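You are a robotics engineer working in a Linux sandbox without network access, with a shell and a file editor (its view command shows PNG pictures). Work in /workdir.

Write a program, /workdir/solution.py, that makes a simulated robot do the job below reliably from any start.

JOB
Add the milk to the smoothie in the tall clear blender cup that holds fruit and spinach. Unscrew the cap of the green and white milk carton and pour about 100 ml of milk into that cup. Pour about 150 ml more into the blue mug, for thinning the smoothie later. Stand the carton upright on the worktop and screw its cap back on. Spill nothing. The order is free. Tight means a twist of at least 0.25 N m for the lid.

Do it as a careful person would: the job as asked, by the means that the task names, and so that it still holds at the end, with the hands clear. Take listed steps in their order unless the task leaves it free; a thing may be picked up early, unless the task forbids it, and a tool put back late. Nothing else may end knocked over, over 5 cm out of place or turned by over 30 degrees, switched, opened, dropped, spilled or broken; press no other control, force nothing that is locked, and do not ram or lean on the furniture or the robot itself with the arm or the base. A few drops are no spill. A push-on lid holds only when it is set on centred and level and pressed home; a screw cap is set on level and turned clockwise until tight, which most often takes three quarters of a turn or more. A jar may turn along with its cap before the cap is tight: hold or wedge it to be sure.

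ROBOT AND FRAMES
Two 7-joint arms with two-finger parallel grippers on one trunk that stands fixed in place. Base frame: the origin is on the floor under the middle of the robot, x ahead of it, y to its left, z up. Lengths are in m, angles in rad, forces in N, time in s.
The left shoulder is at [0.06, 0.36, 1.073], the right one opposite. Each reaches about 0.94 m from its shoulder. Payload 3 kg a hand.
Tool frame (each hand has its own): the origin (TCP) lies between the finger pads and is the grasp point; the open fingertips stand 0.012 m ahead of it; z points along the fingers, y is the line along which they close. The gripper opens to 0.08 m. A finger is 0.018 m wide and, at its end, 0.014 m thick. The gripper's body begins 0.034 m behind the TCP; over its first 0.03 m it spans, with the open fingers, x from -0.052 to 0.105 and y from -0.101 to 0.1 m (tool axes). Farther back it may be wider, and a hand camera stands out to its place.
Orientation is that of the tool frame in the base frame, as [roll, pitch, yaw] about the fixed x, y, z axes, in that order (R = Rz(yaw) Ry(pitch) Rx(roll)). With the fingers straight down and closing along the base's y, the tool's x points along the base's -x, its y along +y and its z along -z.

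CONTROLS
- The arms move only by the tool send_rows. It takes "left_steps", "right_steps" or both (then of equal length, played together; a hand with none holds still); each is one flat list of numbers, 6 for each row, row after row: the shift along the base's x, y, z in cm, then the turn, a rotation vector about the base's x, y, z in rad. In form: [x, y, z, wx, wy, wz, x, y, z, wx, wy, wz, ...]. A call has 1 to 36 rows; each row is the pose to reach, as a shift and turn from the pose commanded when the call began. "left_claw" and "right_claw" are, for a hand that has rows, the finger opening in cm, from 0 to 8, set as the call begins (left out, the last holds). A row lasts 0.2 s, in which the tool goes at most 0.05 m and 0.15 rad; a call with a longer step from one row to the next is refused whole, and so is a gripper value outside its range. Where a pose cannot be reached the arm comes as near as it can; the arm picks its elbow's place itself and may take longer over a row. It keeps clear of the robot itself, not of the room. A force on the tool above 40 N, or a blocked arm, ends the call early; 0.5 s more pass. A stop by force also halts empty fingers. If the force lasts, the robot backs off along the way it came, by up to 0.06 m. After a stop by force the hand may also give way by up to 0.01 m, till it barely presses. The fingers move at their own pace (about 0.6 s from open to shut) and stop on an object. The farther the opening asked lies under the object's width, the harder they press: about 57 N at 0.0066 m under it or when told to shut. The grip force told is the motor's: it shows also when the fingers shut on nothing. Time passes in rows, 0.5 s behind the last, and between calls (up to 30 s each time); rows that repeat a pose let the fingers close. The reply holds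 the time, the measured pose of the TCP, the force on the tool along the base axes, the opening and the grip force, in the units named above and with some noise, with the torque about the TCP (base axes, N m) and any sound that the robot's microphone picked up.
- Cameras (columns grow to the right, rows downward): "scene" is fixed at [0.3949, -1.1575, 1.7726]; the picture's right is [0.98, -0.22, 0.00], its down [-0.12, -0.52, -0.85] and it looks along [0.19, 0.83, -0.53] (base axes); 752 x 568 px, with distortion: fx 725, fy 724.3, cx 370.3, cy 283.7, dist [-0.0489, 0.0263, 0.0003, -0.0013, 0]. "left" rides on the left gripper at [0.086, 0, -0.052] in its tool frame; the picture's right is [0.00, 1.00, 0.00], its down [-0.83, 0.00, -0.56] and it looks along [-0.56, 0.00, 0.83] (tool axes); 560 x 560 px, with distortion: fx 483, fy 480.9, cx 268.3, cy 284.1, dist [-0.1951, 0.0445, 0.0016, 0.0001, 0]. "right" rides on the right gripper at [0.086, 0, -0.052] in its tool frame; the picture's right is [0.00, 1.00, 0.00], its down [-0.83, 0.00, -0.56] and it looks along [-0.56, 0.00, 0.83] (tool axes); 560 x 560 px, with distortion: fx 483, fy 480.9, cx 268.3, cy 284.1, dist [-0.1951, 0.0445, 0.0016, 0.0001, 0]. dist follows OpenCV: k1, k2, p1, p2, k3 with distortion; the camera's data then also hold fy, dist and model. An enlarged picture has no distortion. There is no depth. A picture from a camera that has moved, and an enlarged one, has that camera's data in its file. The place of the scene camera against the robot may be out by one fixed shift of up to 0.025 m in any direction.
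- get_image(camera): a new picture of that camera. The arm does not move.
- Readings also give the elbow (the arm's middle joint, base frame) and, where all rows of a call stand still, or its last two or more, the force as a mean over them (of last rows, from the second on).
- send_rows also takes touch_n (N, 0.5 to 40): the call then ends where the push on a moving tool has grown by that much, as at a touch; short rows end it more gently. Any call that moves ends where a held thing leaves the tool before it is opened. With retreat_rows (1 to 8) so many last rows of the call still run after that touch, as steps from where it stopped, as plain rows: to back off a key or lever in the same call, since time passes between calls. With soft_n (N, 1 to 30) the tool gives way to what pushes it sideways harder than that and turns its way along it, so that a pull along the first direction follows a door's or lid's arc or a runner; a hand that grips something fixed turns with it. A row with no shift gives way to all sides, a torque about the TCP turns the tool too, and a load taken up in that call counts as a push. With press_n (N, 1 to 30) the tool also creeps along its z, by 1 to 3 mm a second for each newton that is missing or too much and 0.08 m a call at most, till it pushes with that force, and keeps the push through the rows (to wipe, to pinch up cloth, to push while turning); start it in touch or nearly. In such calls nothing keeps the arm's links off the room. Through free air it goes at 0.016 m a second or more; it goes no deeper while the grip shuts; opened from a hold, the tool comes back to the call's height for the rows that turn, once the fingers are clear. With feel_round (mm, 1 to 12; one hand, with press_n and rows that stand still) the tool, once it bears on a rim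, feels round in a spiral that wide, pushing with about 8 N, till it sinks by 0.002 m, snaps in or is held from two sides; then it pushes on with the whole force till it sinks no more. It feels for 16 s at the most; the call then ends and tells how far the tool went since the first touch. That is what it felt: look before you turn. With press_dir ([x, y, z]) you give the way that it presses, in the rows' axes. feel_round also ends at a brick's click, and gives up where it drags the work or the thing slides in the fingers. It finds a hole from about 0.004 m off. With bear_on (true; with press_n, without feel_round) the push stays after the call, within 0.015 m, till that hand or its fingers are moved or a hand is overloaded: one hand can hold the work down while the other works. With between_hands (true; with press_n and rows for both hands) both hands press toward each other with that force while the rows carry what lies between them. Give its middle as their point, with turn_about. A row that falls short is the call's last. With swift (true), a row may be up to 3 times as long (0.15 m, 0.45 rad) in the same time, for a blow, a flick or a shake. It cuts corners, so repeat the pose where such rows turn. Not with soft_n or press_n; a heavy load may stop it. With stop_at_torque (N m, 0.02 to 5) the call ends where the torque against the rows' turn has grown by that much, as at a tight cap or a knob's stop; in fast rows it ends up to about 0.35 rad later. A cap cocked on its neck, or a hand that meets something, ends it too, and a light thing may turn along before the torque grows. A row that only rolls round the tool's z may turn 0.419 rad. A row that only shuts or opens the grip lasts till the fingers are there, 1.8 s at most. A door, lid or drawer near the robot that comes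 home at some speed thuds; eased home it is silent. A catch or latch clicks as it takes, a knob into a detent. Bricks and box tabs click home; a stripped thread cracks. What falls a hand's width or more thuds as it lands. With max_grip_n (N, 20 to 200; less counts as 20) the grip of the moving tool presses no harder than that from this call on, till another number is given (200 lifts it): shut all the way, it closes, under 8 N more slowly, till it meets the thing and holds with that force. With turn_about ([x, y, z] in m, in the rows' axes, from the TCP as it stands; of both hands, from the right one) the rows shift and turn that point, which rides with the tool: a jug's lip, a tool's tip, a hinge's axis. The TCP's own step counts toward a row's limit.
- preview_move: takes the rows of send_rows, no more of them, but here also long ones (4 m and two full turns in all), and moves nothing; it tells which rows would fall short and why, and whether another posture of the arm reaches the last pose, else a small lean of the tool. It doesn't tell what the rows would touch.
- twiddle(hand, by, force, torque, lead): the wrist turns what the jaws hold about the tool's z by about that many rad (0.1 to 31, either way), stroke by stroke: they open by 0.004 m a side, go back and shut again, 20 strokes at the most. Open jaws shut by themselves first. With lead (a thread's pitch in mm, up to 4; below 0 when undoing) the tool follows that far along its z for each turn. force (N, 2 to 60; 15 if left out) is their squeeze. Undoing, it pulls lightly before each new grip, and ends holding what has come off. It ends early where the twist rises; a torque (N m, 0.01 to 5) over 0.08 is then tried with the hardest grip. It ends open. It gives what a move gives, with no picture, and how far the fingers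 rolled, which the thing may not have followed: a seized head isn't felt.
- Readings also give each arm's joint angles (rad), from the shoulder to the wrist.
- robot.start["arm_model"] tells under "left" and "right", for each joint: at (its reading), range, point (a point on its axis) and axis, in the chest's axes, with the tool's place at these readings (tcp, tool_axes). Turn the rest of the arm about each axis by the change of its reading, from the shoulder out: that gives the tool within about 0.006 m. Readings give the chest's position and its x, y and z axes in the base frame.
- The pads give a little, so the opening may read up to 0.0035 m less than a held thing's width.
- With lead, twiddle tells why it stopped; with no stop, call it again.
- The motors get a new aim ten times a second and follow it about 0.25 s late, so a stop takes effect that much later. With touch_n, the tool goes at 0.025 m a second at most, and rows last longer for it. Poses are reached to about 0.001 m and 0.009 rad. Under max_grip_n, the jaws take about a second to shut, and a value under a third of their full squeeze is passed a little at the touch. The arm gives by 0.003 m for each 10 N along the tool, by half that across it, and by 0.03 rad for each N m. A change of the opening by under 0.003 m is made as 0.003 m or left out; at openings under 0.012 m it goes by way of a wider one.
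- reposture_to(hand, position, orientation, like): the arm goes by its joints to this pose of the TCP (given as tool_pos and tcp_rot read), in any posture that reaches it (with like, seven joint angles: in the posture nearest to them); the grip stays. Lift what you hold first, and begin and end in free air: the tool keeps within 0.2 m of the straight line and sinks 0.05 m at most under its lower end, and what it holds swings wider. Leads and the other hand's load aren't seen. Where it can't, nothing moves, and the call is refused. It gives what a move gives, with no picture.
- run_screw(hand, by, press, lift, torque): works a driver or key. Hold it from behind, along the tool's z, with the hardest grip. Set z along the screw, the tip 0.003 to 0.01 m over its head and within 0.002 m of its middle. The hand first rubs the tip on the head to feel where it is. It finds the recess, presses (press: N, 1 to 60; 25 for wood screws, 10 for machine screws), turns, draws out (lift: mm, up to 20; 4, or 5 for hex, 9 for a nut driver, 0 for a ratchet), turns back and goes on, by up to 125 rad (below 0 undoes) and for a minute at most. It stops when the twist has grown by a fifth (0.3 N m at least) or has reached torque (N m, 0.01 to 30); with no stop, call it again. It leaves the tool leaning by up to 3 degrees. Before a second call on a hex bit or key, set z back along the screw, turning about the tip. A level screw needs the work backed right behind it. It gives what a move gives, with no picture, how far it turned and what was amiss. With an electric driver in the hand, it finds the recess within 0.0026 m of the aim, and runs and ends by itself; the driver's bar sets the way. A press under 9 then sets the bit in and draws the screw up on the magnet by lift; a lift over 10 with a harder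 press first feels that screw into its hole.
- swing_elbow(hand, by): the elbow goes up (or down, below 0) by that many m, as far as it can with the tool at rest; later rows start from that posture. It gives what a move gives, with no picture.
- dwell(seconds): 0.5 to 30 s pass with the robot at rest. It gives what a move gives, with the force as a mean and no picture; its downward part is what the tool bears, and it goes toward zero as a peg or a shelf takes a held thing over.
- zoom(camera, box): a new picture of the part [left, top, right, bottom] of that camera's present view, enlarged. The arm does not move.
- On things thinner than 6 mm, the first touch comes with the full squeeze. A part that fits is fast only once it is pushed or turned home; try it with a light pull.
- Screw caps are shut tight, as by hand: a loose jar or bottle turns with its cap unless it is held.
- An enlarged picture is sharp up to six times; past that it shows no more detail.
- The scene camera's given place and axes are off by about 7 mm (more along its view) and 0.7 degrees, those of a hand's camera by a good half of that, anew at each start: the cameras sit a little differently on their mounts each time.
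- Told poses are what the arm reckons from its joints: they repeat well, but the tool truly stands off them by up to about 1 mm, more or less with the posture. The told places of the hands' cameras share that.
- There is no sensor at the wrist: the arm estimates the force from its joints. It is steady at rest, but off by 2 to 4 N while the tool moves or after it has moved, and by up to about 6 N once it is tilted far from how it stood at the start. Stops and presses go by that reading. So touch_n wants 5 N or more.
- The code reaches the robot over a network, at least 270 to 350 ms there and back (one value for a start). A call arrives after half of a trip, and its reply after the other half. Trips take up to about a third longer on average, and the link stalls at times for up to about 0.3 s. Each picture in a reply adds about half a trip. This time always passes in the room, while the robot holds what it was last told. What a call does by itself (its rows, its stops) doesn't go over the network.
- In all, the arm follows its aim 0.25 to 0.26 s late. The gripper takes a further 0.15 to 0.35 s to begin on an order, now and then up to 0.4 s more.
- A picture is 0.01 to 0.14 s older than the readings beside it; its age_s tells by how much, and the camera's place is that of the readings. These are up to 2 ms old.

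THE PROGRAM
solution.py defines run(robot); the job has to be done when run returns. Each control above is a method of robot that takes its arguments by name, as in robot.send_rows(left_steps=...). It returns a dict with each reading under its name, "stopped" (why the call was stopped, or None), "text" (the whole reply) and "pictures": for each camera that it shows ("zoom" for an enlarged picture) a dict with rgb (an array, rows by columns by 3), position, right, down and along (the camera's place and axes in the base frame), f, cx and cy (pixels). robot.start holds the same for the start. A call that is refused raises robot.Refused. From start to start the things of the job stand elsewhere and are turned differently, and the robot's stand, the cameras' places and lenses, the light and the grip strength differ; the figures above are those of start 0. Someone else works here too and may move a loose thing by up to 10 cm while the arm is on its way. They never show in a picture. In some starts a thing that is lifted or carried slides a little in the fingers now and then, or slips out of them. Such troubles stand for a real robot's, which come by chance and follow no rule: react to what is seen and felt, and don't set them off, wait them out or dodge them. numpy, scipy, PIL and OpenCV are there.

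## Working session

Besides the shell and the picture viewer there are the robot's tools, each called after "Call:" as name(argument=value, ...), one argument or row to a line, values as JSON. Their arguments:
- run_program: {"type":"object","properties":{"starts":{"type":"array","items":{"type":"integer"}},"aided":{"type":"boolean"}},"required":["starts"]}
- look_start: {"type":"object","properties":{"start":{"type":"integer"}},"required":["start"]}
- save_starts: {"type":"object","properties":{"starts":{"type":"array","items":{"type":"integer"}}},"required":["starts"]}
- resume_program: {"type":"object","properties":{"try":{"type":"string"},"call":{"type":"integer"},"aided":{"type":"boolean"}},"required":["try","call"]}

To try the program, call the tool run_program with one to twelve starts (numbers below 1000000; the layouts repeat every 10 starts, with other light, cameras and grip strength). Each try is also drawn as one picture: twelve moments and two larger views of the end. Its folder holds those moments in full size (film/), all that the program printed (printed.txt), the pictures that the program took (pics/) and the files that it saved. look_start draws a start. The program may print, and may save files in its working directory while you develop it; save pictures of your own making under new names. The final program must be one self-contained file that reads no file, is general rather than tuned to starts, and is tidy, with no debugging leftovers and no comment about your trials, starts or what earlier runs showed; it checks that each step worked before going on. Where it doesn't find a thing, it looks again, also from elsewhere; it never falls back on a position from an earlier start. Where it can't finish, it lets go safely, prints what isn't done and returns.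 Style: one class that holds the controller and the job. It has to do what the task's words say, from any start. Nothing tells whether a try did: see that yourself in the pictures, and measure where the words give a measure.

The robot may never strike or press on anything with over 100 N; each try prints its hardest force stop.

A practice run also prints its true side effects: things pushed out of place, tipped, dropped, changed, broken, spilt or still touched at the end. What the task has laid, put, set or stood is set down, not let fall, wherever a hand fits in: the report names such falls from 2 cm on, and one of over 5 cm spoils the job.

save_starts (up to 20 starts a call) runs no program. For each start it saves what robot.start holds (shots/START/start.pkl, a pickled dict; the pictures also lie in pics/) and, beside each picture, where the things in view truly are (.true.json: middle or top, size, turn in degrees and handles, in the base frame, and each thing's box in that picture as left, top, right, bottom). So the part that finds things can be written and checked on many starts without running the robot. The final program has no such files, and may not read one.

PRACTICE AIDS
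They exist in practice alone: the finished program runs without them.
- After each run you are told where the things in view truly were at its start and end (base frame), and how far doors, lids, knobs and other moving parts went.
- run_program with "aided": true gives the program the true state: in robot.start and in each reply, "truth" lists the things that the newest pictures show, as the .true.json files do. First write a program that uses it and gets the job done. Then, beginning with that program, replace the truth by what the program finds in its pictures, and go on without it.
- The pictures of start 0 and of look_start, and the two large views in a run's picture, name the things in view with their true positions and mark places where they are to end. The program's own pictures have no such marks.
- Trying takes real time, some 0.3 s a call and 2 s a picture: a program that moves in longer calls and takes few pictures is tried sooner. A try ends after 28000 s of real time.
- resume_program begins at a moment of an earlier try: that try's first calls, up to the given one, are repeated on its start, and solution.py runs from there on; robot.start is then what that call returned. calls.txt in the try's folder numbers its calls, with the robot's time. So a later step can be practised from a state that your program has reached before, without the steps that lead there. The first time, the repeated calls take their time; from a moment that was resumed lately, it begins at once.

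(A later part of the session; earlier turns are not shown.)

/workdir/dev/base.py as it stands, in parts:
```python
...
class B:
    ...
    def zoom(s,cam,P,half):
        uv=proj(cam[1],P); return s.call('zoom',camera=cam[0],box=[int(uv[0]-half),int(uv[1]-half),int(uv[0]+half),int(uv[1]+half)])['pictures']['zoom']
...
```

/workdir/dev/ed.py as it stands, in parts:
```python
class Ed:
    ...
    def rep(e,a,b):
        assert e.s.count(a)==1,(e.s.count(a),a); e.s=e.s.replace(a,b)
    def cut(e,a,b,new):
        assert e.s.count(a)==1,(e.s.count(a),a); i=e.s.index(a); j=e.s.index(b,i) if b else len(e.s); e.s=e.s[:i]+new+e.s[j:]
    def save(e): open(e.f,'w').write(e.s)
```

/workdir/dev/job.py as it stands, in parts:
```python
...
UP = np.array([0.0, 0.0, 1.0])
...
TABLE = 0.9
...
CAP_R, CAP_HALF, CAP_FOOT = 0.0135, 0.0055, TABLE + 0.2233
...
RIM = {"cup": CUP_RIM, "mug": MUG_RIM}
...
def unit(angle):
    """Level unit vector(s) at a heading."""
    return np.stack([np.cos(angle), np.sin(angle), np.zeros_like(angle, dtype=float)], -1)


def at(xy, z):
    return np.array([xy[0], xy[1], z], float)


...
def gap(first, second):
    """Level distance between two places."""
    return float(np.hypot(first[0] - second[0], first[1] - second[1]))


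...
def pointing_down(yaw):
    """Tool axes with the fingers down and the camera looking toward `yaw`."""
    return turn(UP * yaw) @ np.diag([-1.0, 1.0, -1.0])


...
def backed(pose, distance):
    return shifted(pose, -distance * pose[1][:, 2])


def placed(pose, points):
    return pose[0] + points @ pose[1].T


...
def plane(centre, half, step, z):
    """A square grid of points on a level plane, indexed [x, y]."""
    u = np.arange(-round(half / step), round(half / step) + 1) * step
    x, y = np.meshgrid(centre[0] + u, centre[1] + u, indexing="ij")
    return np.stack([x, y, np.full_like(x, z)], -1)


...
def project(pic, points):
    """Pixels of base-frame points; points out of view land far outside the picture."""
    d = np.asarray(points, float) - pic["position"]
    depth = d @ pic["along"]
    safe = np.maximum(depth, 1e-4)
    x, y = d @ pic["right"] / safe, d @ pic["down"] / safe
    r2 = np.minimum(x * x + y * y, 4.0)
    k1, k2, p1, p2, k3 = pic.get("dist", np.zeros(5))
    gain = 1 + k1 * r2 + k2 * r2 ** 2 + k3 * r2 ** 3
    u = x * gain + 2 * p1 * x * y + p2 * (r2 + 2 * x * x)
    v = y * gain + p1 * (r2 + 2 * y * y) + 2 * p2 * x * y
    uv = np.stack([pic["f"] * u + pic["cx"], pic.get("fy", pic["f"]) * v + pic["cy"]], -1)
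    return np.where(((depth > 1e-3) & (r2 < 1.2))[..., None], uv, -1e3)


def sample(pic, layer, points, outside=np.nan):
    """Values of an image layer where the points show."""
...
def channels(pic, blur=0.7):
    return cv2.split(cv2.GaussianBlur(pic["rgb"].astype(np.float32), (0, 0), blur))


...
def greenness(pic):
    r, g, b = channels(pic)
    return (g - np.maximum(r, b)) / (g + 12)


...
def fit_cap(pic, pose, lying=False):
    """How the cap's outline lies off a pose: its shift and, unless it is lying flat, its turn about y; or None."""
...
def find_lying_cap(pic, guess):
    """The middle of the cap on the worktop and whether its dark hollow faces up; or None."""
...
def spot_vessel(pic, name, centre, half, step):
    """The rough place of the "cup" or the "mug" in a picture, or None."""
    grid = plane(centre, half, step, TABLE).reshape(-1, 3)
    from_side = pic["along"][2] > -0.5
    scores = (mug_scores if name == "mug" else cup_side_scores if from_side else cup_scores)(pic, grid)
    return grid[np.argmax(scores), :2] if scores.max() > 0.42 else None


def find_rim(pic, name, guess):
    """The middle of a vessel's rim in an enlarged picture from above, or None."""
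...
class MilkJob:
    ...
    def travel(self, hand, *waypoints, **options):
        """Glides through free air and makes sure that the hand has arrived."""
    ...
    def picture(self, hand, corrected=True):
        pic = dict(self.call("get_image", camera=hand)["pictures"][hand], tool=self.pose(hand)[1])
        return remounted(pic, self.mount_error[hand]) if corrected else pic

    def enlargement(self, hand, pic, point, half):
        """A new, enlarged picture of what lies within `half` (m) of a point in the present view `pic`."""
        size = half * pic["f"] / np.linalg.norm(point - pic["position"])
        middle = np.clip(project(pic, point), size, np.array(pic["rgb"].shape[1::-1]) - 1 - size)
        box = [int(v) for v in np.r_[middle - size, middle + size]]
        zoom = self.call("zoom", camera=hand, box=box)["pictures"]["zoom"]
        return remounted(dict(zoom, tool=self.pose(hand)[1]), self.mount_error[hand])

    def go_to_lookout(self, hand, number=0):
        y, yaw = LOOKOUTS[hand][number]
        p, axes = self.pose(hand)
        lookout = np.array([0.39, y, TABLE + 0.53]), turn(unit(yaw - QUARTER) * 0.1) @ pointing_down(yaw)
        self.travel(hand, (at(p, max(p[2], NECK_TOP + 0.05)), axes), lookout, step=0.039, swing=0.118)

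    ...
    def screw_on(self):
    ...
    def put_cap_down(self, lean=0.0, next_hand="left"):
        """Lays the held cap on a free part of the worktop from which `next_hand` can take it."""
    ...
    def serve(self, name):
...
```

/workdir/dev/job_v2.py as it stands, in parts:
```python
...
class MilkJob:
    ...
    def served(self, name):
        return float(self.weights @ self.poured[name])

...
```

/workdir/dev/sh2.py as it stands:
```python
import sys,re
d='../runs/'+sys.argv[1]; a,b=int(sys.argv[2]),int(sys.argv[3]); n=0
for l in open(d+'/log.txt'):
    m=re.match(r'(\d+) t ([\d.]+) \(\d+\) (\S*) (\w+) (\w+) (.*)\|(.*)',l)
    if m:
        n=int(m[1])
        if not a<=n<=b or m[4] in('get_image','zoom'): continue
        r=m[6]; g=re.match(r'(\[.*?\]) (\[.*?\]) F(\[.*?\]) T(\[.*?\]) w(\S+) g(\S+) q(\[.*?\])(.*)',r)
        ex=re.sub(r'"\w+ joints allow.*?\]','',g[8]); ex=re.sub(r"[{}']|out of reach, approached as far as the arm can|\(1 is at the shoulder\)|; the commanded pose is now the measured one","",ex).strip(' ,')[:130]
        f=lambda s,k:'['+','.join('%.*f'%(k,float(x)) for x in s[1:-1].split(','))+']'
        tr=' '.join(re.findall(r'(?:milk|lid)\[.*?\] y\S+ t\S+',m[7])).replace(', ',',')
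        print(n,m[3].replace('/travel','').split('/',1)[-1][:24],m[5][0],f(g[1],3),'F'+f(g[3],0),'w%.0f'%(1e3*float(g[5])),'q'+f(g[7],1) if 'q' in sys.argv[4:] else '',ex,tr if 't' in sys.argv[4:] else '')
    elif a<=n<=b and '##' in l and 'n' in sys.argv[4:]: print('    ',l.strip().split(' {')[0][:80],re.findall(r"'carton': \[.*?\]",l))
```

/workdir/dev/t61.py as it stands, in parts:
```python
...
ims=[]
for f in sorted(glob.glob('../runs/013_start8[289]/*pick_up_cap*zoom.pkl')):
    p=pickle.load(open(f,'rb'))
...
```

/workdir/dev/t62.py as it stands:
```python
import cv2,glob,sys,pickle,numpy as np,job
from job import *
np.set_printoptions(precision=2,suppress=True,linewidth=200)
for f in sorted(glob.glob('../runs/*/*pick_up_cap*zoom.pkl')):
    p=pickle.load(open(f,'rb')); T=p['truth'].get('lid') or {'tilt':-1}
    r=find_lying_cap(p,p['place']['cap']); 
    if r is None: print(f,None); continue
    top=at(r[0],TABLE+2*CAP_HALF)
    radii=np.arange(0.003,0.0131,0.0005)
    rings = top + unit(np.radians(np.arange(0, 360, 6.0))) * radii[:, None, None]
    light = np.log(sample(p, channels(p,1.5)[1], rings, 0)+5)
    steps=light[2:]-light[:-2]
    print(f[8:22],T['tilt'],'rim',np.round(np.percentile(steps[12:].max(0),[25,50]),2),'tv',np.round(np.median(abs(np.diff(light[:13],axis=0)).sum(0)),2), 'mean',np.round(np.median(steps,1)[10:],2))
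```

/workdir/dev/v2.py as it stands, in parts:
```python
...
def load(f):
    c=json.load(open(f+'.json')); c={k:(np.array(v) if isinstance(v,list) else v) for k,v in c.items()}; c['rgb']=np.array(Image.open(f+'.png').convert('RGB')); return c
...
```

View /tmp/a.png

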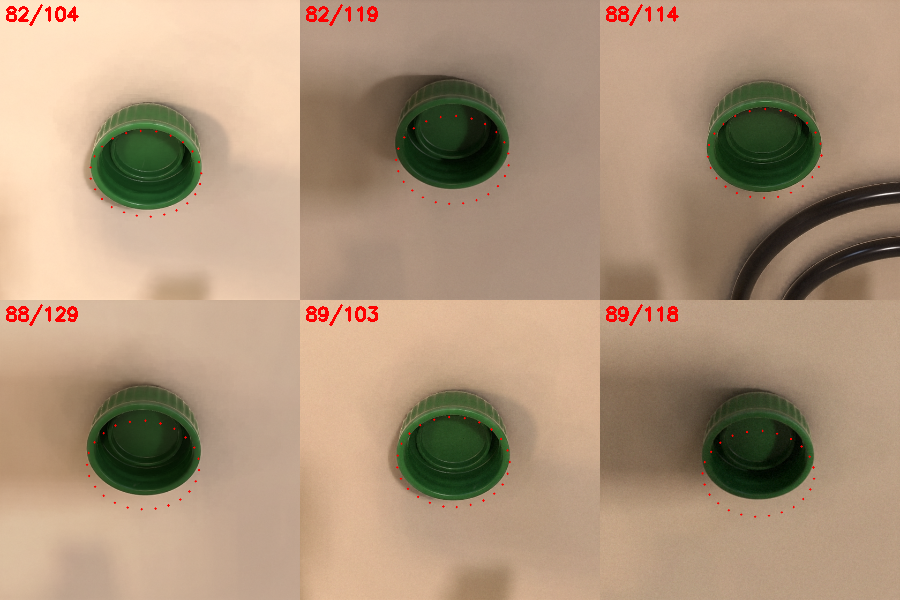

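```bash
cd /workdir/dev; cat > t63.py <<'E'
import cv2,glob,sys,pickle,numpy as np,job
from job import *
np.set_printoptions(precision=4,suppress=True,linewidth=200)
ims=[]
for f in sorted(glob.glob('../runs/013_start8[289]/*pick_up_cap*zoom.pkl')):
    p=pickle.load(open(f,'rb')); pose=at(p['place']['cap'],TABLE+CAP_HALF),pointing_down(0)
    off=fit_cap(p,pose,True); print(f[17:23],off,p['position'],p['along'],p['f'],p['rgb'].shape)
    around = unit(np.radians(np.arange(0, 360, 10.0)))
    rings = (CAP_R, CAP_HALF), (CAP_R, 0.0013 - CAP_HALF), (CAP_R - 0.0015, -CAP_HALF)
    body = np.concatenate([around * radius + z * UP for radius, z in rings])
    im=p['rgb'][...,::-1].copy(); g=greenness(p)>0.08; im[g]=im[g]//2+np.uint8([120,0,0])
    for u,v in project(p,placed(pose,body+off[:3])): cv2.circle(im,(int(u),int(v)),2,(0,0,255),-1)
    im=cv2.resize(im,(300,300)); cv2.putText(im,f[17:23],(5,20),0,0.6,(0,0,255),2); ims.append(im)
cv2.imwrite('/tmp/a.png',np.vstack([np.hstack(ims[i:i+3]) for i in range(0,len(ims),3)]))
E
python3 t63.py
```

```text
82/104 [-0.0027 -0.0031  0.      0.    ] [0.5269 0.0594 1.0299] [ 0.4758 -0.3123 -0.8222] 1175.8 (560, 560, 3)
82/119 [0.0002 0.0003 0.     0.    ] [ 0.5325 -0.0444  1.017 ] [ 0.466   0.3087 -0.8293] 1055.6 (560, 560, 3)
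88/114 [0.0001 0.0039 0.     0.    ] [0.7039 0.226  1.0195] [ 0.4854 -0.2895 -0.825 ] 1090.6 (560, 560, 3)
88/129 [-0.0021 -0.001   0.      0.    ] [ 0.5252 -0.0401  1.0204] [ 0.4682  0.3205 -0.8233] 1069.7 (560, 560, 3)
89/103 [-0.0007  0.0003  0.      0.    ] [0.5332 0.047  1.0206] [ 0.4692 -0.3171 -0.8242] 1064.2 (560, 560, 3)
89/118 [-0.0022  0.0037  0.      0.    ] [ 0.5223 -0.0505  1.0226] [ 0.4745  0.3073 -0.8248] 1117.5 (560, 560, 3)
```

View /tmp/a.png

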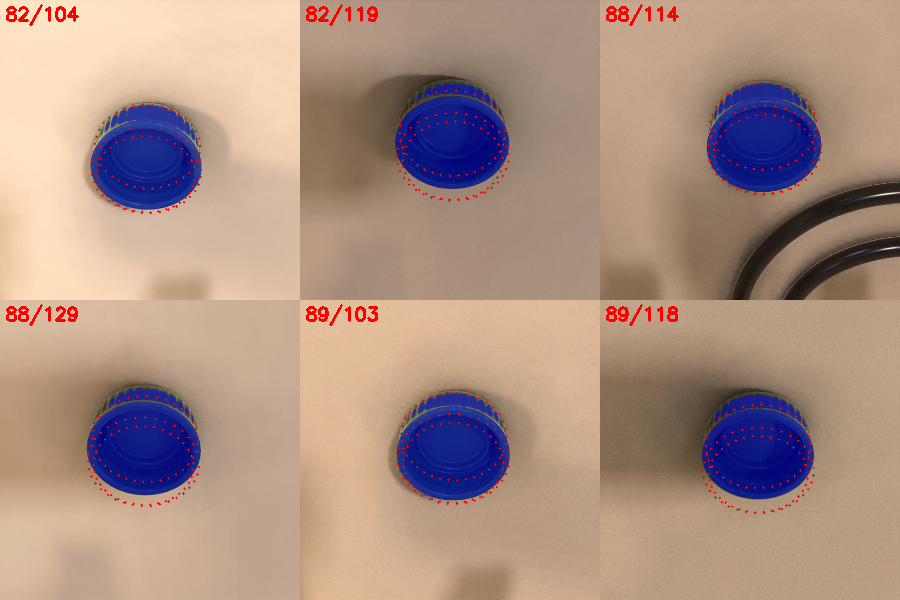

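```bash
cd /workdir/dev; cat ed.py; grep -l "left the tool" ../runs/*/log.txt; grep -h "left the tool" ../runs/*/log.txt | cut -c1-110 | head -20; cat slides.py; for r in 008 009 010 011 013; do python3 slides.py $r 2>/dev/null| head -12; done
```

```text
class Ed:
    def __init__(e,f='/workdir/dev/job.py'): e.f=f; e.s=open(f).read()
    def rep(e,a,b):
        assert e.s.count(a)==1,(e.s.count(a),a); e.s=e.s.replace(a,b)
    def cut(e,a,b,new):
        assert e.s.count(a)==1,(e.s.count(a),a); i=e.s.index(a); j=e.s.index(b,i) if b else len(e.s); e.s=e.s[:i]+new+e.s[j:]
    def save(e): open(e.f,'w').write(e.s)
../runs/007_start36/log.txt
../runs/008_start41/log.txt
../runs/008_start43/log.txt
../runs/008_start45/log.txt
../runs/008_start49/log.txt
../runs/009_start58/log.txt
../runs/013_start85/log.txt
../runs/013_start87/log.txt
74 t 220.8 (3) weigh/carry/<genexpr> send_rows left [0.544, 0.0181, 1.1757] [-3.141, 0.26, 3.141] F[0.5, -0.6,
17 t 30.3 (11) take_carton/carry_by_top/carry send_rows right [0.6919, -0.0087, 1.1337] [-3.138, -0.003, -2.69
151 t 323.2 (6) weigh/carry send_rows left [0.7192, 0.4187, 1.1622] [-3.141, 0.0, -3.035] F[-1.4, -0.4, -0.8] 
77 t 157.5 (8) hover/move_watcher/travel send_rows left [0.7009, 0.1682, 1.1894] [-3.048, 0.452, 2.265] F[0.7,
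RuntimeError: the left hand was stopped on its way: stopped in row 10 (left hand): the held thing left the too
146 t 352.0 (4) weigh/carry send_rows left [0.5574, 0.0092, 1.1544] [3.138, 0.211, -3.135] F[2.6, 0.3, -0.5] T
18 t 33.7 (7) take_carton/carry_by_top/carry send_rows right [0.6795, -0.1203, 1.1362] [-3.136, 0.004, -2.721]
182 t 381.7 (10) weigh/carry send_rows left [0.5825, 0.3084, 1.0304] [-3.135, 0.054, 3.11] F[-2.2, 0.3, 0.5] T
73 t 164.4 (8) carry_by_top/carry/carry send_rows right [0.5989, -0.0, 1.1339] [3.14, 0.003, -3.128] F[0.3, 0.
import re,sys,numpy as np,glob,warnings
warnings.filterwarnings('ignore')
from scipy.spatial.transform import Rotation as Rot
def parse(d):
    out=[]
    for l in open(d+'/log.txt'):
        m=re.match(r'(\d+) t ([\d.]+) \(\d+\) (\S*) (\w+) (\w+) (\[.*?\]) (\[.*?\]) F(\[.*?\]) T(\[.*?\]) w(\S+) g(\S+)',l)
        if not m: continue
        T={a:(np.array(eval(b)),float(c),float(e)) for a,b,c,e in re.findall(r'(milk|lid|mug|tall)(\[.*?\]) y(\S+) t(\S+)',l.split('|')[-1])}
        out.append(dict(n=int(m[1]),t=float(m[2]),where=m[3],ctl=m[4],h=m[5],p=np.array(eval(m[6])),R=Rot.from_euler('xyz',eval(m[7])).as_matrix(),w=float(m[10]),g=float(m[11]),T=T,l=l))
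    return out
if __name__=='__main__':
  for d in sorted(glob.glob('../runs/%s*'%sys.argv[1])):
    s=''; prev={}; last={}
    for c in parse(d):
        if c['where'].startswith('weigh') or '/weigh' in c['where']: prev={}; last={}; continue
        for k in('mug','tall'):
            if k in c['T']:
                if k in last and np.linalg.norm(last[k]-c['T'][k][0])>0.003: s+='\n   %d t%.0f %s MOVED %s %s'%(c['n'],c['t'],c['where'].split('/')[0],k,np.round(1e3*(c['T'][k][0]-last[k])))
                last[k]=c['T'][k][0]
        k='milk' if c['w']>0.05 else 'lid'
        if c['g']>10 and c['w']>0.015 and k in c['T']:
            rel=(c['T'][k][0]-c['p'])@c['R']*1e3; up=np.degrees(np.arccos(np.clip(abs(c['R'][2]).max() if 0 else 1,-1,1)))
            if c['h'] in prev and np.linalg.norm(rel-prev[c['h']])>2.5: s+='\n   %d t%.0f %s %s %s slid %s tilt %s w%s'%(c['n'],c['t'],c['where'].split('/')[0],c['h'],k,np.round(rel-prev[c['h']]),c['T'][k][2],c['w'])
            prev[c['h']]=rel
        else: prev.pop(c['h'],None)
        if 'milk' in c['T']:
            if 'milk' in last and not any(h in prev for h in prev if h=='right') and c['g']<10 and np.linalg.norm(last['milk']-c['T']['milk'][0])>0.008: s+='\n   %d t%.0f %s carton moved %s'%(c['n'],c['t'],c['where'].split('/')[0],np.round(1e3*(c['T']['milk'][0]-last['milk'])))
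            last['milk']=c['T']['milk'][0]
        pass
    if s: print(d[-8:],s.replace('array',''))
_start41 
   17 t30 take_carton right lid slid [  0.  -1. -87.] tilt 0.0 w0.0259
_start43 
   17 t28 take_carton right milk slid [-0. -0.  3.] tilt 0.0 w0.0659
_start45 
   17 t28 take_carton right milk slid [ 2.  1. 18.] tilt 0.0 w0.0647
_start47 
   115 t228 hover left lid slid [ 2. -1. -0.] tilt 0.0 w0.0258
_start58 
   17 t32 take_carton right milk slid [ 2.  0. 17.] tilt 0.0 w0.0642
   18 t34 take_carton carton moved [-45.  55.  -2.]
   19 t36 take_carton carton moved [  5. -10.  -2.]
_start60 
   34 t62 take_carton right milk slid [ 1. -1. 24.] tilt 0.0 w0.066
_start67 
   57 t148 serve left lid slid [ 0. -1.  2.] tilt 0.0 w0.0258
_start69 
   106 t414 free_right_hand right milk slid [-3. -1.  3.] tilt 90.0 w0.0552
_start71 
   42 t108 go left lid slid [-4. -1. -0.] tilt 0.0 w0.0263
   97 t184 watch left lid slid [ 2. -2.  0.] tilt 2.0 w0.0263
   137 t237 hover left lid slid [-2.  1. -0.] tilt 0.0 w0.0263
_start74 
   94 t194 serve right milk slid [71.  0. -3.] tilt 1.0 w0.066
   96 t197 serve right milk slid [-2. -1. -2.] tilt 23.0 w0.0663
   98 t201 stand_carton right milk slid [2. 1. 2.] tilt 1.0 w0.066
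_start81 
   204 t583 go left lid slid [-4. -0.  2.] tilt 180.0 w0.0264
   222 t688 go left lid slid [8. 1. 0.] tilt 180.0 w0.0261
   240 t792 go left lid slid [-3.  0.  1.] tilt 179.0 w0.0261
_start82 
   71 t162 carry_by_top right milk slid [-1. -0.  3.] tilt 0.0 w0.0661
   80 t191 serve left lid slid [2. 0. 1.] tilt 62.0 w0.0256
_start87 
   73 t164 carry_by_top right lid slid [-29.   3. -84.] tilt 7.0 w0.0213
_start88 
   20 t31 carry_by_top carton moved [  0.   0. -22.]
```

```bash
cd /workdir/dev; python3 sh2.py 013_start85 72 100 n | cut -c1-220; grep -n "Error" ../runs/013_start85/log.txt | head; ls ../runs/013_start8[56] | grep -v zoom | tr '\n' ' '
```

```text
     ## read -> 3 []
73 tip/tip r [0.736,0.061,1.074] F[-1,0,-8] w64   
     ## tip cup 82.4->82.6 rows 1 pause 1.05 served 8 left 629 gain 1.00 []
     ## read -> 4 []
75 tip/tip r [0.736,0.061,1.077] F[-1,1,-8] w64   
     ## tip cup 82.6->83.9 rows 1 pause 1.1500000000000228 served 8 left 612 gain 1.0 []
     ## read -> 4 []
77 tip/tip r [0.736,0.060,1.077] F[-2,1,-8] w64   
     ## tip cup 83.9->84.1 rows 1 pause 1.1499999999999944 served 10 left 596 gain 1. []
     ## read -> 5 []
79 tip/tip r [0.736,0.061,1.077] F[-1,0,-8] w64   
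     ## tip cup 84.1->85.4 rows 1 pause 1.05 served 10 left 580 gain 1.00 []
     ## read -> 14 []
81 tip/tip r [0.736,0.060,1.077] F[-2,0,-7] w64   
     ## tip cup 85.4->85.2 rows 1 pause 1.2499999999999887 served 25 left 579 gain 1. []
     ## read -> 36 []
83 tip/tip r [0.736,0.062,1.080] F[-2,0,-7] w64   
     ## tip cup 85.2->86.1 rows 1 pause 1.05 served 46 left 583 gain 1.00 []
84 carry/carry r [0.755,0.038,1.052] F[-2,1,-7] w64   
86 carry/carry r [0.569,-0.005,1.046] F[-0,-0,-6] w64   
88 stand_carton/lower_carto r [0.570,-0.005,1.025] F[-2,1,-4] w64  stopped: "stopped in row 13 (right hand): the force on the tool changed by as much as was asked; the commanded pose now lies on th 
     ## lower_carton[] -> 0.00039999999999995595 ["'carton': [0.5704, 0.0005]"]
89 move_watcher l [0.574,0.000,1.195] F[1,0,-0] w26   
     ## glance['left'] -> 0.0006974053552317322 ["'carton': [0.5702, 0.0011]"]
91 move_watcher l [0.701,0.111,1.221] F[-1,-1,0] w26   
     ## measure_vessel['cup'] -> inf ["'carton': [0.5702, 0.0011]"]
93 go_to_lookout l [0.390,0.251,1.429] F[-0,-2,-1] w26   
     ## scan['left', ['cup']] -> ['cup'] ["'carton': [0.5702, 0.0011]"]
95 go_to_lookout l [0.390,0.118,1.430] F[0,1,-0] w26   
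     ## scan['left', ['cup']] -> [] ["'carton': [0.5702, 0.0011]"]
97 go_to_lookout l [0.390,0.251,1.430] F[0,-2,0] w26   
98 move_watcher l [0.712,-0.015,1.258] F[-0,-1,1] w26  left hand : row 16 (row 16: the arm is stretched; short by 0.02 m and 0.017 rad) 
99 move_watcher l [0.712,-0.016,1.258] F[0,-0,-1] w26  left hand : row 1 (row 1: the arm is stretched; short by 0.02 m and 0.017 rad) 
     ## choose_pour['mug'] -> 1.4311699866353502 ["'carton': [0.5702, 0.0011]"]
100 move_watcher l [0.597,0.450,1.226] F[0,-1,0] w26   
161:    raise RuntimeError(f"the {hand} hand does not reach its goal")
162:RuntimeError: the left hand does not reach its goal
../runs/013_start85: 002_search_scan_left.pkl 005_search_scan_right.pkl 007_carry_by_top_sight_carton_right.pkl 009_carry_by_top_sight_carton_right.pkl 011_carry_by_top_sight_carton_right.pkl 013_carry_by_top_glance_right.pkl 016_carry_by_top_grip_carton_right.pkl 017_carry_by_top_scan_left.pkl 019_carry_carry_right.pkl 021_carry_carry_right.pkl 029_hold_from_side_sight_carton_left.pkl 031_hold_from_side_sight_carton_left.pkl 033_hold_from_side_sight_carton_left.pkl 035_close_from_side_glance_left.pkl 038_close_from_side_grip_carton_right.pkl 039_close_from_side_glance_left.pkl 046_look_at_neck_glance_left.pkl 047_unscrew_held_cap_left.pkl 050_watch_measure_vessel_left.pkl 053_watch_drift_left.pkl 055_carry_carry_right.pkl 057_carry_carry_right.pkl 058_serve_drift_left.pkl 059_meter_meter_left.pkl 085_carry_carry_right.pkl 087_carry_carry_right.pkl 090_look_at_neck_glance_left.pkl 092_watch_measure_vessel_left.pkl 094_search_scan_left.pkl 096_search_scan_left.pkl 101_drift_measure_vessel_left.pkl 104_carry_carry_right.pkl 106_carry_carry_right.pkl 107_drift_measure_vessel_left.pkl 109_meter_meter_left.pkl 123_carry_carry_right.pkl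 125_carry_carry_right.pkl 128_look_at_neck_glance_left.pkl 130_drift_measure_vessel_left.pkl 133_carry_carry_right.pkl 135_carry_carry_right.pkl 136_drift_measure_vessel_left.pkl 138_meter_meter_left.pkl 155_carry_carry_right.pkl 157_carry_carry_right.pkl 160_look_at_neck_glance_left.pkl 162_look_at_neck_glance_left.pkl 163_set_cap_on_held_cap_left.pkl 170_go_screw_on_left.pkl 190_weigh_left.pkl calls.txt film film.png log.txt pics printed.txt scale_mug.png solution.py tips.pk  ../runs/013_start86: 002_search_scan_left.pkl 005_search_scan_right.pkl 007_carry_by_top_sight_carton_right.pkl 009_carry_by_top_sight_carton_right.pkl 011_carry_by_top_sight_carton_right.pkl 013_carry_by_top_glance_right.pkl 016_carry_by_top_grip_carton_right.pkl 017_carry_by_top_scan_left.pkl 019_carry_carry_right.pkl 021_carry_carry_right.pkl 028_hold_from_side_sight_carton_left.pkl 030_hold_from_side_sight_carton_left.pkl 032_hold_from_side_sight_carton_left.pkl 034_close_from_side_glance_left.pkl 037_close_from_side_grip_carton_right.pkl 038_close_from_side_glance_left.pkl 045_look_at_neck_glance_left.pkl 046_unscrew_held_cap_left.pkl 049_watch_measure_vessel_left.pkl 052_watch_drift_left.pkl 054_carry_carry_right.pkl 056_carry_carry_right.pkl 057_serve_drift_left.pkl 058_meter_meter_left.pkl 070_carry_carry_right.pkl 072_carry_carry_right.pkl 075_look_at_neck_glance_left.pkl 077_watch_measure_vessel_left.pkl 079_search_scan_left.pkl 081_search_scan_left.pkl 084_search_scan_left.pkl 087_drift_measure_vessel_left.pkl 090_carry_carry_right.pkl 092_carry_carry_right.pkl 093_drift_measure_vessel_left.pkl 095_meter_meter_left.pkl 119_carry_carry_right.pkl 121_carry_carry_right.pkl 124_look_at_neck_glance_left.pkl 126_drift_measure_vessel_left.pkl 129_carry_carry_right.pkl 131_carry_carry_right.pkl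 132_drift_measure_vessel_left.pkl 134_meter_meter_left.pkl 141_carry_carry_right.pkl 143_carry_carry_right.pkl 146_look_at_neck_glance_left.pkl 148_look_at_neck_glance_left.pkl 149_set_cap_on_held_cap_left.pkl 156_go_screw_on_left.pkl 173_weigh_left.pkl 193_weigh_left.pkl calls.txt film film.png log.txt pics printed.txt scale_cup.png scale_mug.png solution.py tips.pk 
```

```bash
cd /workdir/dev; cat > t64.py <<'E'
import cv2,glob,sys,pickle,numpy as np,job
from job import *
np.set_printoptions(precision=3,suppress=True,linewidth=200)
ims=[]
fs=[f for f in sorted(glob.glob('../runs/013_start8[56]/*left.pkl')) if any(k in f for k in('watch_measure','search_scan','watch_drift'))]
fs+=['../runs/013_start85/082_meter_meter_zoom.pkl','../runs/013_start86/067_meter_meter_zoom.pkl','../runs/013_start83/090_meter_meter_zoom.pkl']
for f in fs:
    try: p=pickle.load(open(f,'rb'))
    except: print('no',f); continue
    c={'85':(.856,.049),'86':(.856,.098),'83':(.806,-.001)}[f[17:19]]
    grid=plane(c,0.14 if 'scan' not in f else 0.4,0.004 if 'scan' not in f else 0.006,TABLE).reshape(-1,3); side=p['along'][2]>-0.5
    s=(cup_side_scores if side else cup_scores)(p,grid); d=np.linalg.norm(grid[:,:2]-c,axis=1); near=d<0.025
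    print(f[17:50],side,'true %.2f'%s[near].max(),1e3*(grid[near][s[near].argmax(),:2]-c),'false %.2f'%s[d>0.05].max(),grid[d>0.05][s[d>0.05].argmax(),:2])
    im=cv2.resize(p['rgb'][...,::-1],(300,300)); cv2.putText(im,f[17:23],(5,20),0,0.6,(0,0,255),2); ims.append(im)
while len(ims)%5: ims.append(ims[0]*0)
cv2.imwrite('/tmp/a.png',np.vstack([np.hstack(ims[i:i+5]) for i in range(0,len(ims),5)]))
E
python3 t64.py; ls ../runs/013_start8[356] | grep meter.*zoom | head -50 | cut -c1-3 | tr '\n' ' '
```

```text
85/002_search_scan_left.pkl False true 1.00 [12.  0.] false 0.19 [0.808 0.067]
85/050_watch_measure_vessel_left. False true 0.81 [0. 4.] false 0.14 [0.812 0.073]
85/053_watch_drift_left.pkl True true 0.76 [ 0. -4.] false 0.42 [0.884 0.005]
85/092_watch_measure_vessel_left. False true 0.26 [4. 4.] false 0.09 [0.804 0.049]
85/094_search_scan_left.pkl False true 0.23 [ 6. -6.] false 0.29 [ 0.64  -0.077]
85/096_search_scan_left.pkl False true 0.23 [ 0. -6.] false 0.46 [ 0.928 -0.167]
86/002_search_scan_left.pkl False true 0.79 [6. 0.] false 0.15 [0.808 0.122]
86/049_watch_measure_vessel_left. False true 0.73 [4. 8.] false 0.11 [0.812 0.122]
86/052_watch_drift_left.pkl True true 0.71 [0. 0.] false 0.46 [0.876 0.042]
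86/077_watch_measure_vessel_left. False true 0.23 [0. 0.] false 0.08 [0.908 0.078]
86/079_search_scan_left.pkl False true 0.19 [6. 0.] false 0.30 [ 0.64 -0.07]
86/081_search_scan_left.pkl False true 0.16 [0. 0.] false 0.32 [ 0.952 -0.142]
86/084_search_scan_left.pkl False true 0.00 [-24.  -6.] false 0.01 [0.772 0.41 ]
85/082_meter_meter_zoom.pkl True true 0.39 [ 12. -20.] false 0.35 [0.876 0.001]
86/067_meter_meter_zoom.pkl True true 0.41 [ 12. -20.] false 0.39 [0.88  0.054]
no ../runs/013_start83/090_meter_meter_zoom.pkl
085 087 089 091 093 095 097 138 140 142 144 146 148 150 152 154 156 158 160 060 062 064 066 068 070 072 074 076 078 080 082 110 112 114 116 118 120 139 141 143 145 147 149 151 153 059 061 063 065 067 
```

View /tmp/a.png

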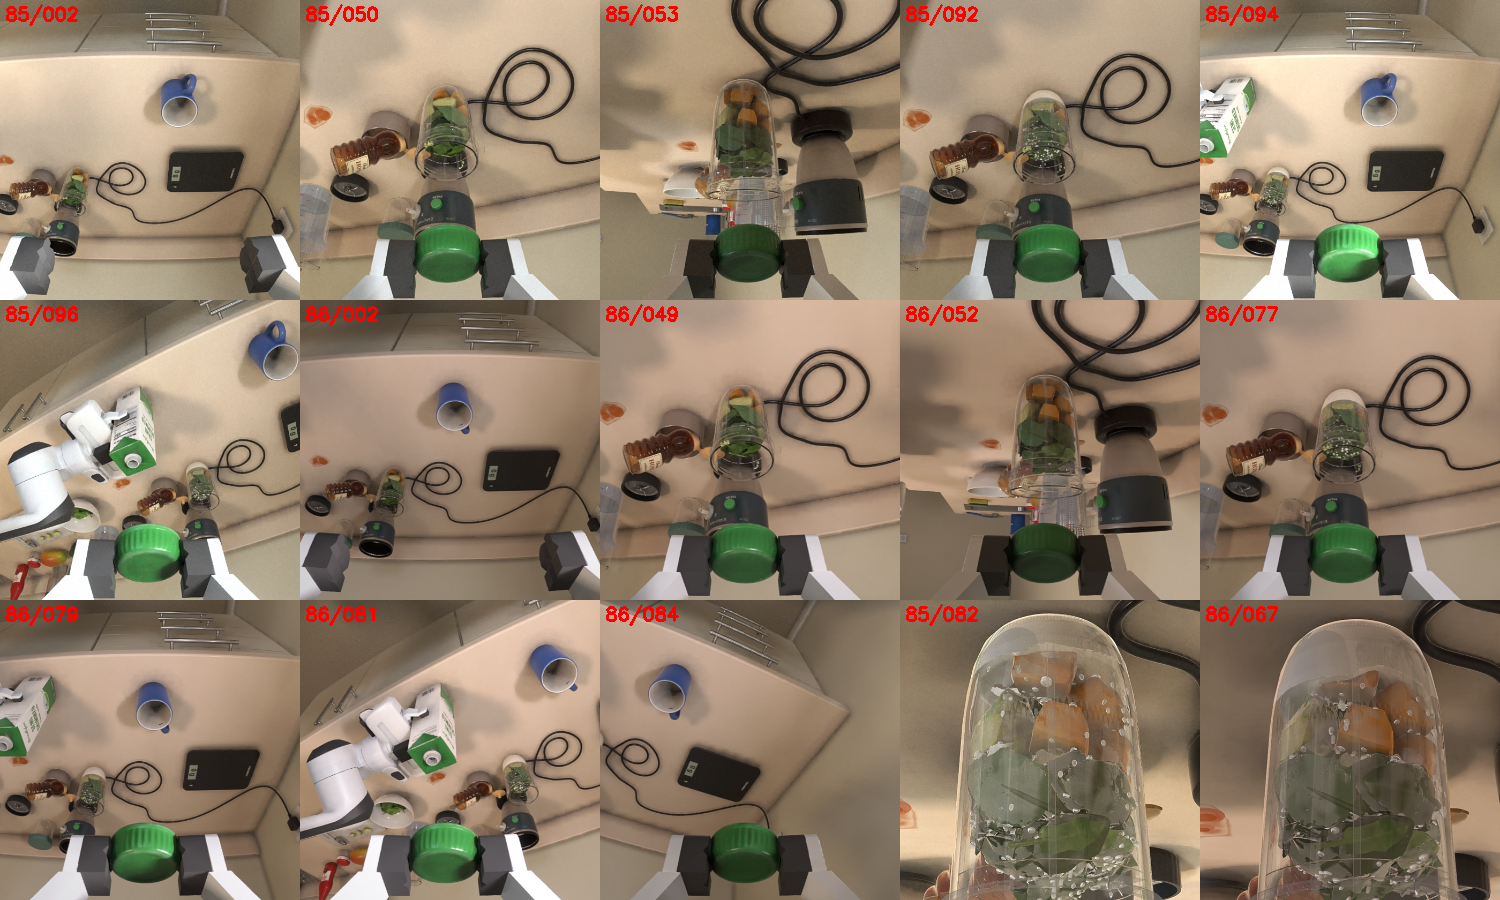

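```bash
cd /workdir/dev; cat > e1.py <<'E'
from ed import Ed
e=Ed()
e.rep('''    mask = cv2.morphologyEx(np.uint8(green > max(0.5 * level, 0.08)), cv2.MORPH_OPEN, np.ones((size, size), np.uint8))
''','''    cleaning = cv2.MORPH_CLOSE if lying else cv2.MORPH_OPEN
    mask = cv2.morphologyEx(np.uint8(green > max(0.5 * level, 0.08)), cleaning, np.ones((size, size), np.uint8))
''')
e.rep('''whether its dark hollow faces up; or None."""''','''whether its ridged hollow faces up, not its smooth top; or None."""''')
e.cut('''    rings = top + unit(np.radians(np.arange(0, 360, 6.0))) * np.array''','''

def mug_blue''','''    rings = top + unit(np.radians(np.arange(0, 360, 6.0))) * np.linspace(0.003, 0.009, 13)[:, None, None]
    light = np.log(sample(pic, channels(pic, 1.5)[1], rings, 0) + 5)
    return top[:2], np.median(abs(np.diff(light, axis=0)).sum(0)) > 0.33
''')
e.rep('''    """The rough place of the "cup" or the "mug" in a picture, or None."""''','''    """The best place (score, xy) for the "cup" or the "mug" in a picture."""''')
e.rep('''    return grid[np.argmax(scores), :2] if scores.max() > 0.42 else None
''','''    return scores.max(), grid[np.argmax(scores), :2]
''')
e.rep('''POUR_RATE = 13  # a second
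''','''POUR_RATE = 13  # a second

# Scores from which a vessel counts as seen, and as worth a closer look.
SEEN, GLIMPSED = 0.42, 0.13
''')
e.rep('''        pic, missing = self.picture(hand), []
''','''        pic, missing = self.picture(hand), []
        if self.has_cap == hand:  # the rows that show the held cap are left out
            pic["rgb"] = pic["rgb"][:int(0.72 * len(pic["rgb"]))]
''')
e.rep('''                xy = spot_vessel(pic, name, centre, 0.39, 0.006)
''','''                score, xy = spot_vessel(pic, name, centre, 0.39, 0.006)
                xy = xy if score > SEEN else None
''')
e.cut('''        rough = spot_vessel(pic, name, self.place[name], 0.14, 0.004)''','''        xy = rough if rim is None''','''        score, rough = spot_vessel(pic, name, self.place[name], 0.14, 0.004)
        if score < GLIMPSED:
            return np.inf
        rim = find_rim(self.enlargement("left", pic, at(rough, RIM[name] - 0.02), 0.08), name, rough)
        if rim is None and score < SEEN:
            return np.inf
''')
e.cut('''        rough = spot_vessel(self.picture("left"), "cup", self.place["cup"], 0.1, 0.003)''','''
    def watch''','''        pic = self.picture("left")
        score, rough = spot_vessel(pic, "cup", self.place["cup"], 0.1, 0.003)
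        if self.served["cup"] > 0:  # milk hides the fruit by which the distance is judged
            return abs((rough - self.place["cup"]) @ pic["right"][:2]) if score > GLIMPSED else np.inf
        return gap(rough, self.place["cup"]) if score > SEEN else np.inf
''')
e.rep('''        self.travel("right", backed(grasp, 0.055))
''','''        self.travel("right", backed(grasp, 0.055), right_claw=8)
''')
e.rep('''        for number in range(6):
            self.go_to_lookout("left")''','''        for number in range(10):
            self.go_to_lookout("left")''')
e.rep('''    def serve(self, name):
        for _ in range(6):''','''    def serve(self, name):
        for _ in range(10):''')
e.rep('''    def screw_on(self):
        for _ in range(4):
''','''    def screw_on(self):
        for number in range(6):
            if number == 3 and self.has_cap:  # a fresh grip, and a look at which way up it is
                self.put_cap_down()
''')
e.save()
E
python3 e1.py && python3 -c "import job" && python3 t62.py | cut -c1-60 && python3 t63.py >/dev/null
cat > t65.py <<'E'
import cv2,glob,sys,pickle,numpy as np,job
from job import *
np.set_printoptions(precision=1,suppress=True,linewidth=200)
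for f in sorted(glob.glob('../runs/*/*pick_up_cap*zoom.pkl')):
    p=pickle.load(open(f,'rb')); T=p['truth'].get('lid'); r=find_lying_cap(p,p['place']['cap'])
    print(f[8:23],T and T['tilt'],r[1],T and 1e3*(r[0]-T['centre'][:2]))
# wet side views: lateral error
for d,c in(('013_start83',(.806,-.001)),('013_start84',(.906,.048)),('013_start85',(.856,.049)),('013_start86',(.856,.098))):
    out=[]
    for f in sorted(glob.glob('../runs/%s/*meter*zoom.pkl'%d)):
        p=pickle.load(open(f,'rb'))
        if p['along'][2]<-0.5: continue
        s,xy=spot_vessel(p,'cup',c,0.1,0.003); out.append('%.2f/%.0f'%(s,1e3*(xy-c)@p['right'][:2]))
    print(d,*out)
E
python3 t65.py
```

```text
009_start50/05 180 rim [0.15 0.37] tv 0.6 mean [0.06 0.04 0.
009_start50/06 180 rim [0.13 0.37] tv 0.59 mean [0.07 0.05 0
009_start50/07 180 rim [0.17 0.35] tv 0.59 mean [0.06 0.04 0
009_start50/08 180 rim [0.16 0.36] tv 0.59 mean [0.06 0.04 0
009_start50/08 180 rim [0.12 0.37] tv 0.61 mean [0.07 0.04 0
009_start50/09 180 rim [0.14 0.36] tv 0.59 mean [0.06 0.04 0
010_start62/05 0 rim [0.12 0.28] tv 0.08 mean [-0.    0.    
010_start64/05 0 rim [0.13 0.3 ] tv 0.07 mean [-0.01 -0.    
010_start65/05 0 rim [0.1  0.16] tv 0.14 mean [-0.02 -0.02  
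010_start67/05 0 rim [0.11 0.19] tv 0.09 mean [-0.03 -0.01  
010_start69/05 0 rim [0.11 0.22] tv 0.08 mean [-0.02 -0.01  
013_start80/08 0 rim [0.06 0.24] tv 0.13 mean [ 0.    0.01  
013_start81/08 0 rim [0.12 0.34] tv 0.11 mean [0.01 0.01 0.0
013_start81/10 0 rim [0.14 0.32] tv 0.08 mean [-0.    0.01  
013_start82/10 180 rim [0.18 0.41] tv 0.58 mean [0.01 0.01 0
013_start82/11 -1 rim [0.15 0.53] tv 0.76 mean [0.03 0.06 0.
013_start88/11 180 rim [0.06 0.42] tv 0.61 mean [0.02 0.04 0
013_start88/12 -1 rim [0.09 0.58] tv 0.76 mean [0.02 0.04 0.
013_start89/10 -1 rim [0.12 0.41] tv 0.74 mean [0.01 0.03 0.
013_start89/11 -1 rim [0.24 0.67] tv 0.89 mean [0.11 0.08 0.
009_start50/059 180 True [0.4 1.1]
009_start50/066 180 True [0.7 1.1]
009_start50/073 180 True [0.3 1.1]
009_start50/080 180 True [0.7 0.7]
009_start50/087 180 True [0.6 0.7]
009_start50/094 180 True [0.6 1. ]
010_start62/052 0 False [1.3 2.7]
010_start64/052 0 False [-1.3  1.1]
010_start65/052 0 False [1.5 1. ]
010_start67/052 0 False [0.2 0.9]
010_start69/057 0 False [1.8 1.1]
013_start80/088 0 False [-1.   1.8]
013_start81/089 0 False [-1.7 -0.1]
013_start81/104 0 False [-2.4 -0.5]
013_start82/104 180 True [ 1.6 -0.1]
013_start82/119 None True None
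013_start88/114 180 True [-0.1  1.3]
013_start88/129 None True None
013_start89/103 None True None
013_start89/118 None True None
013_start83 0.67/3 0.52/3 0.41/11 0.41/11 0.49/8 0.43/11 0.38/7
013_start84 0.74/7 0.74/7 0.73/7 0.73/7 0.73/7 0.73/7 0.72/7 0.68/7 0.64/8 0.50/4 0.43/8 0.46/9 0.43/6 0.52/8 0.54/5 0.51/5
013_start85 0.74/-2 0.75/-2 0.75/-1 0.76/-1 0.76/-2 0.75/-1 0.75/-2 0.71/-2 0.53/-2 0.50/3 0.39/4 0.43/-1
013_start86 0.73/1 0.71/1 0.42/8 0.42/10 0.45/10
```

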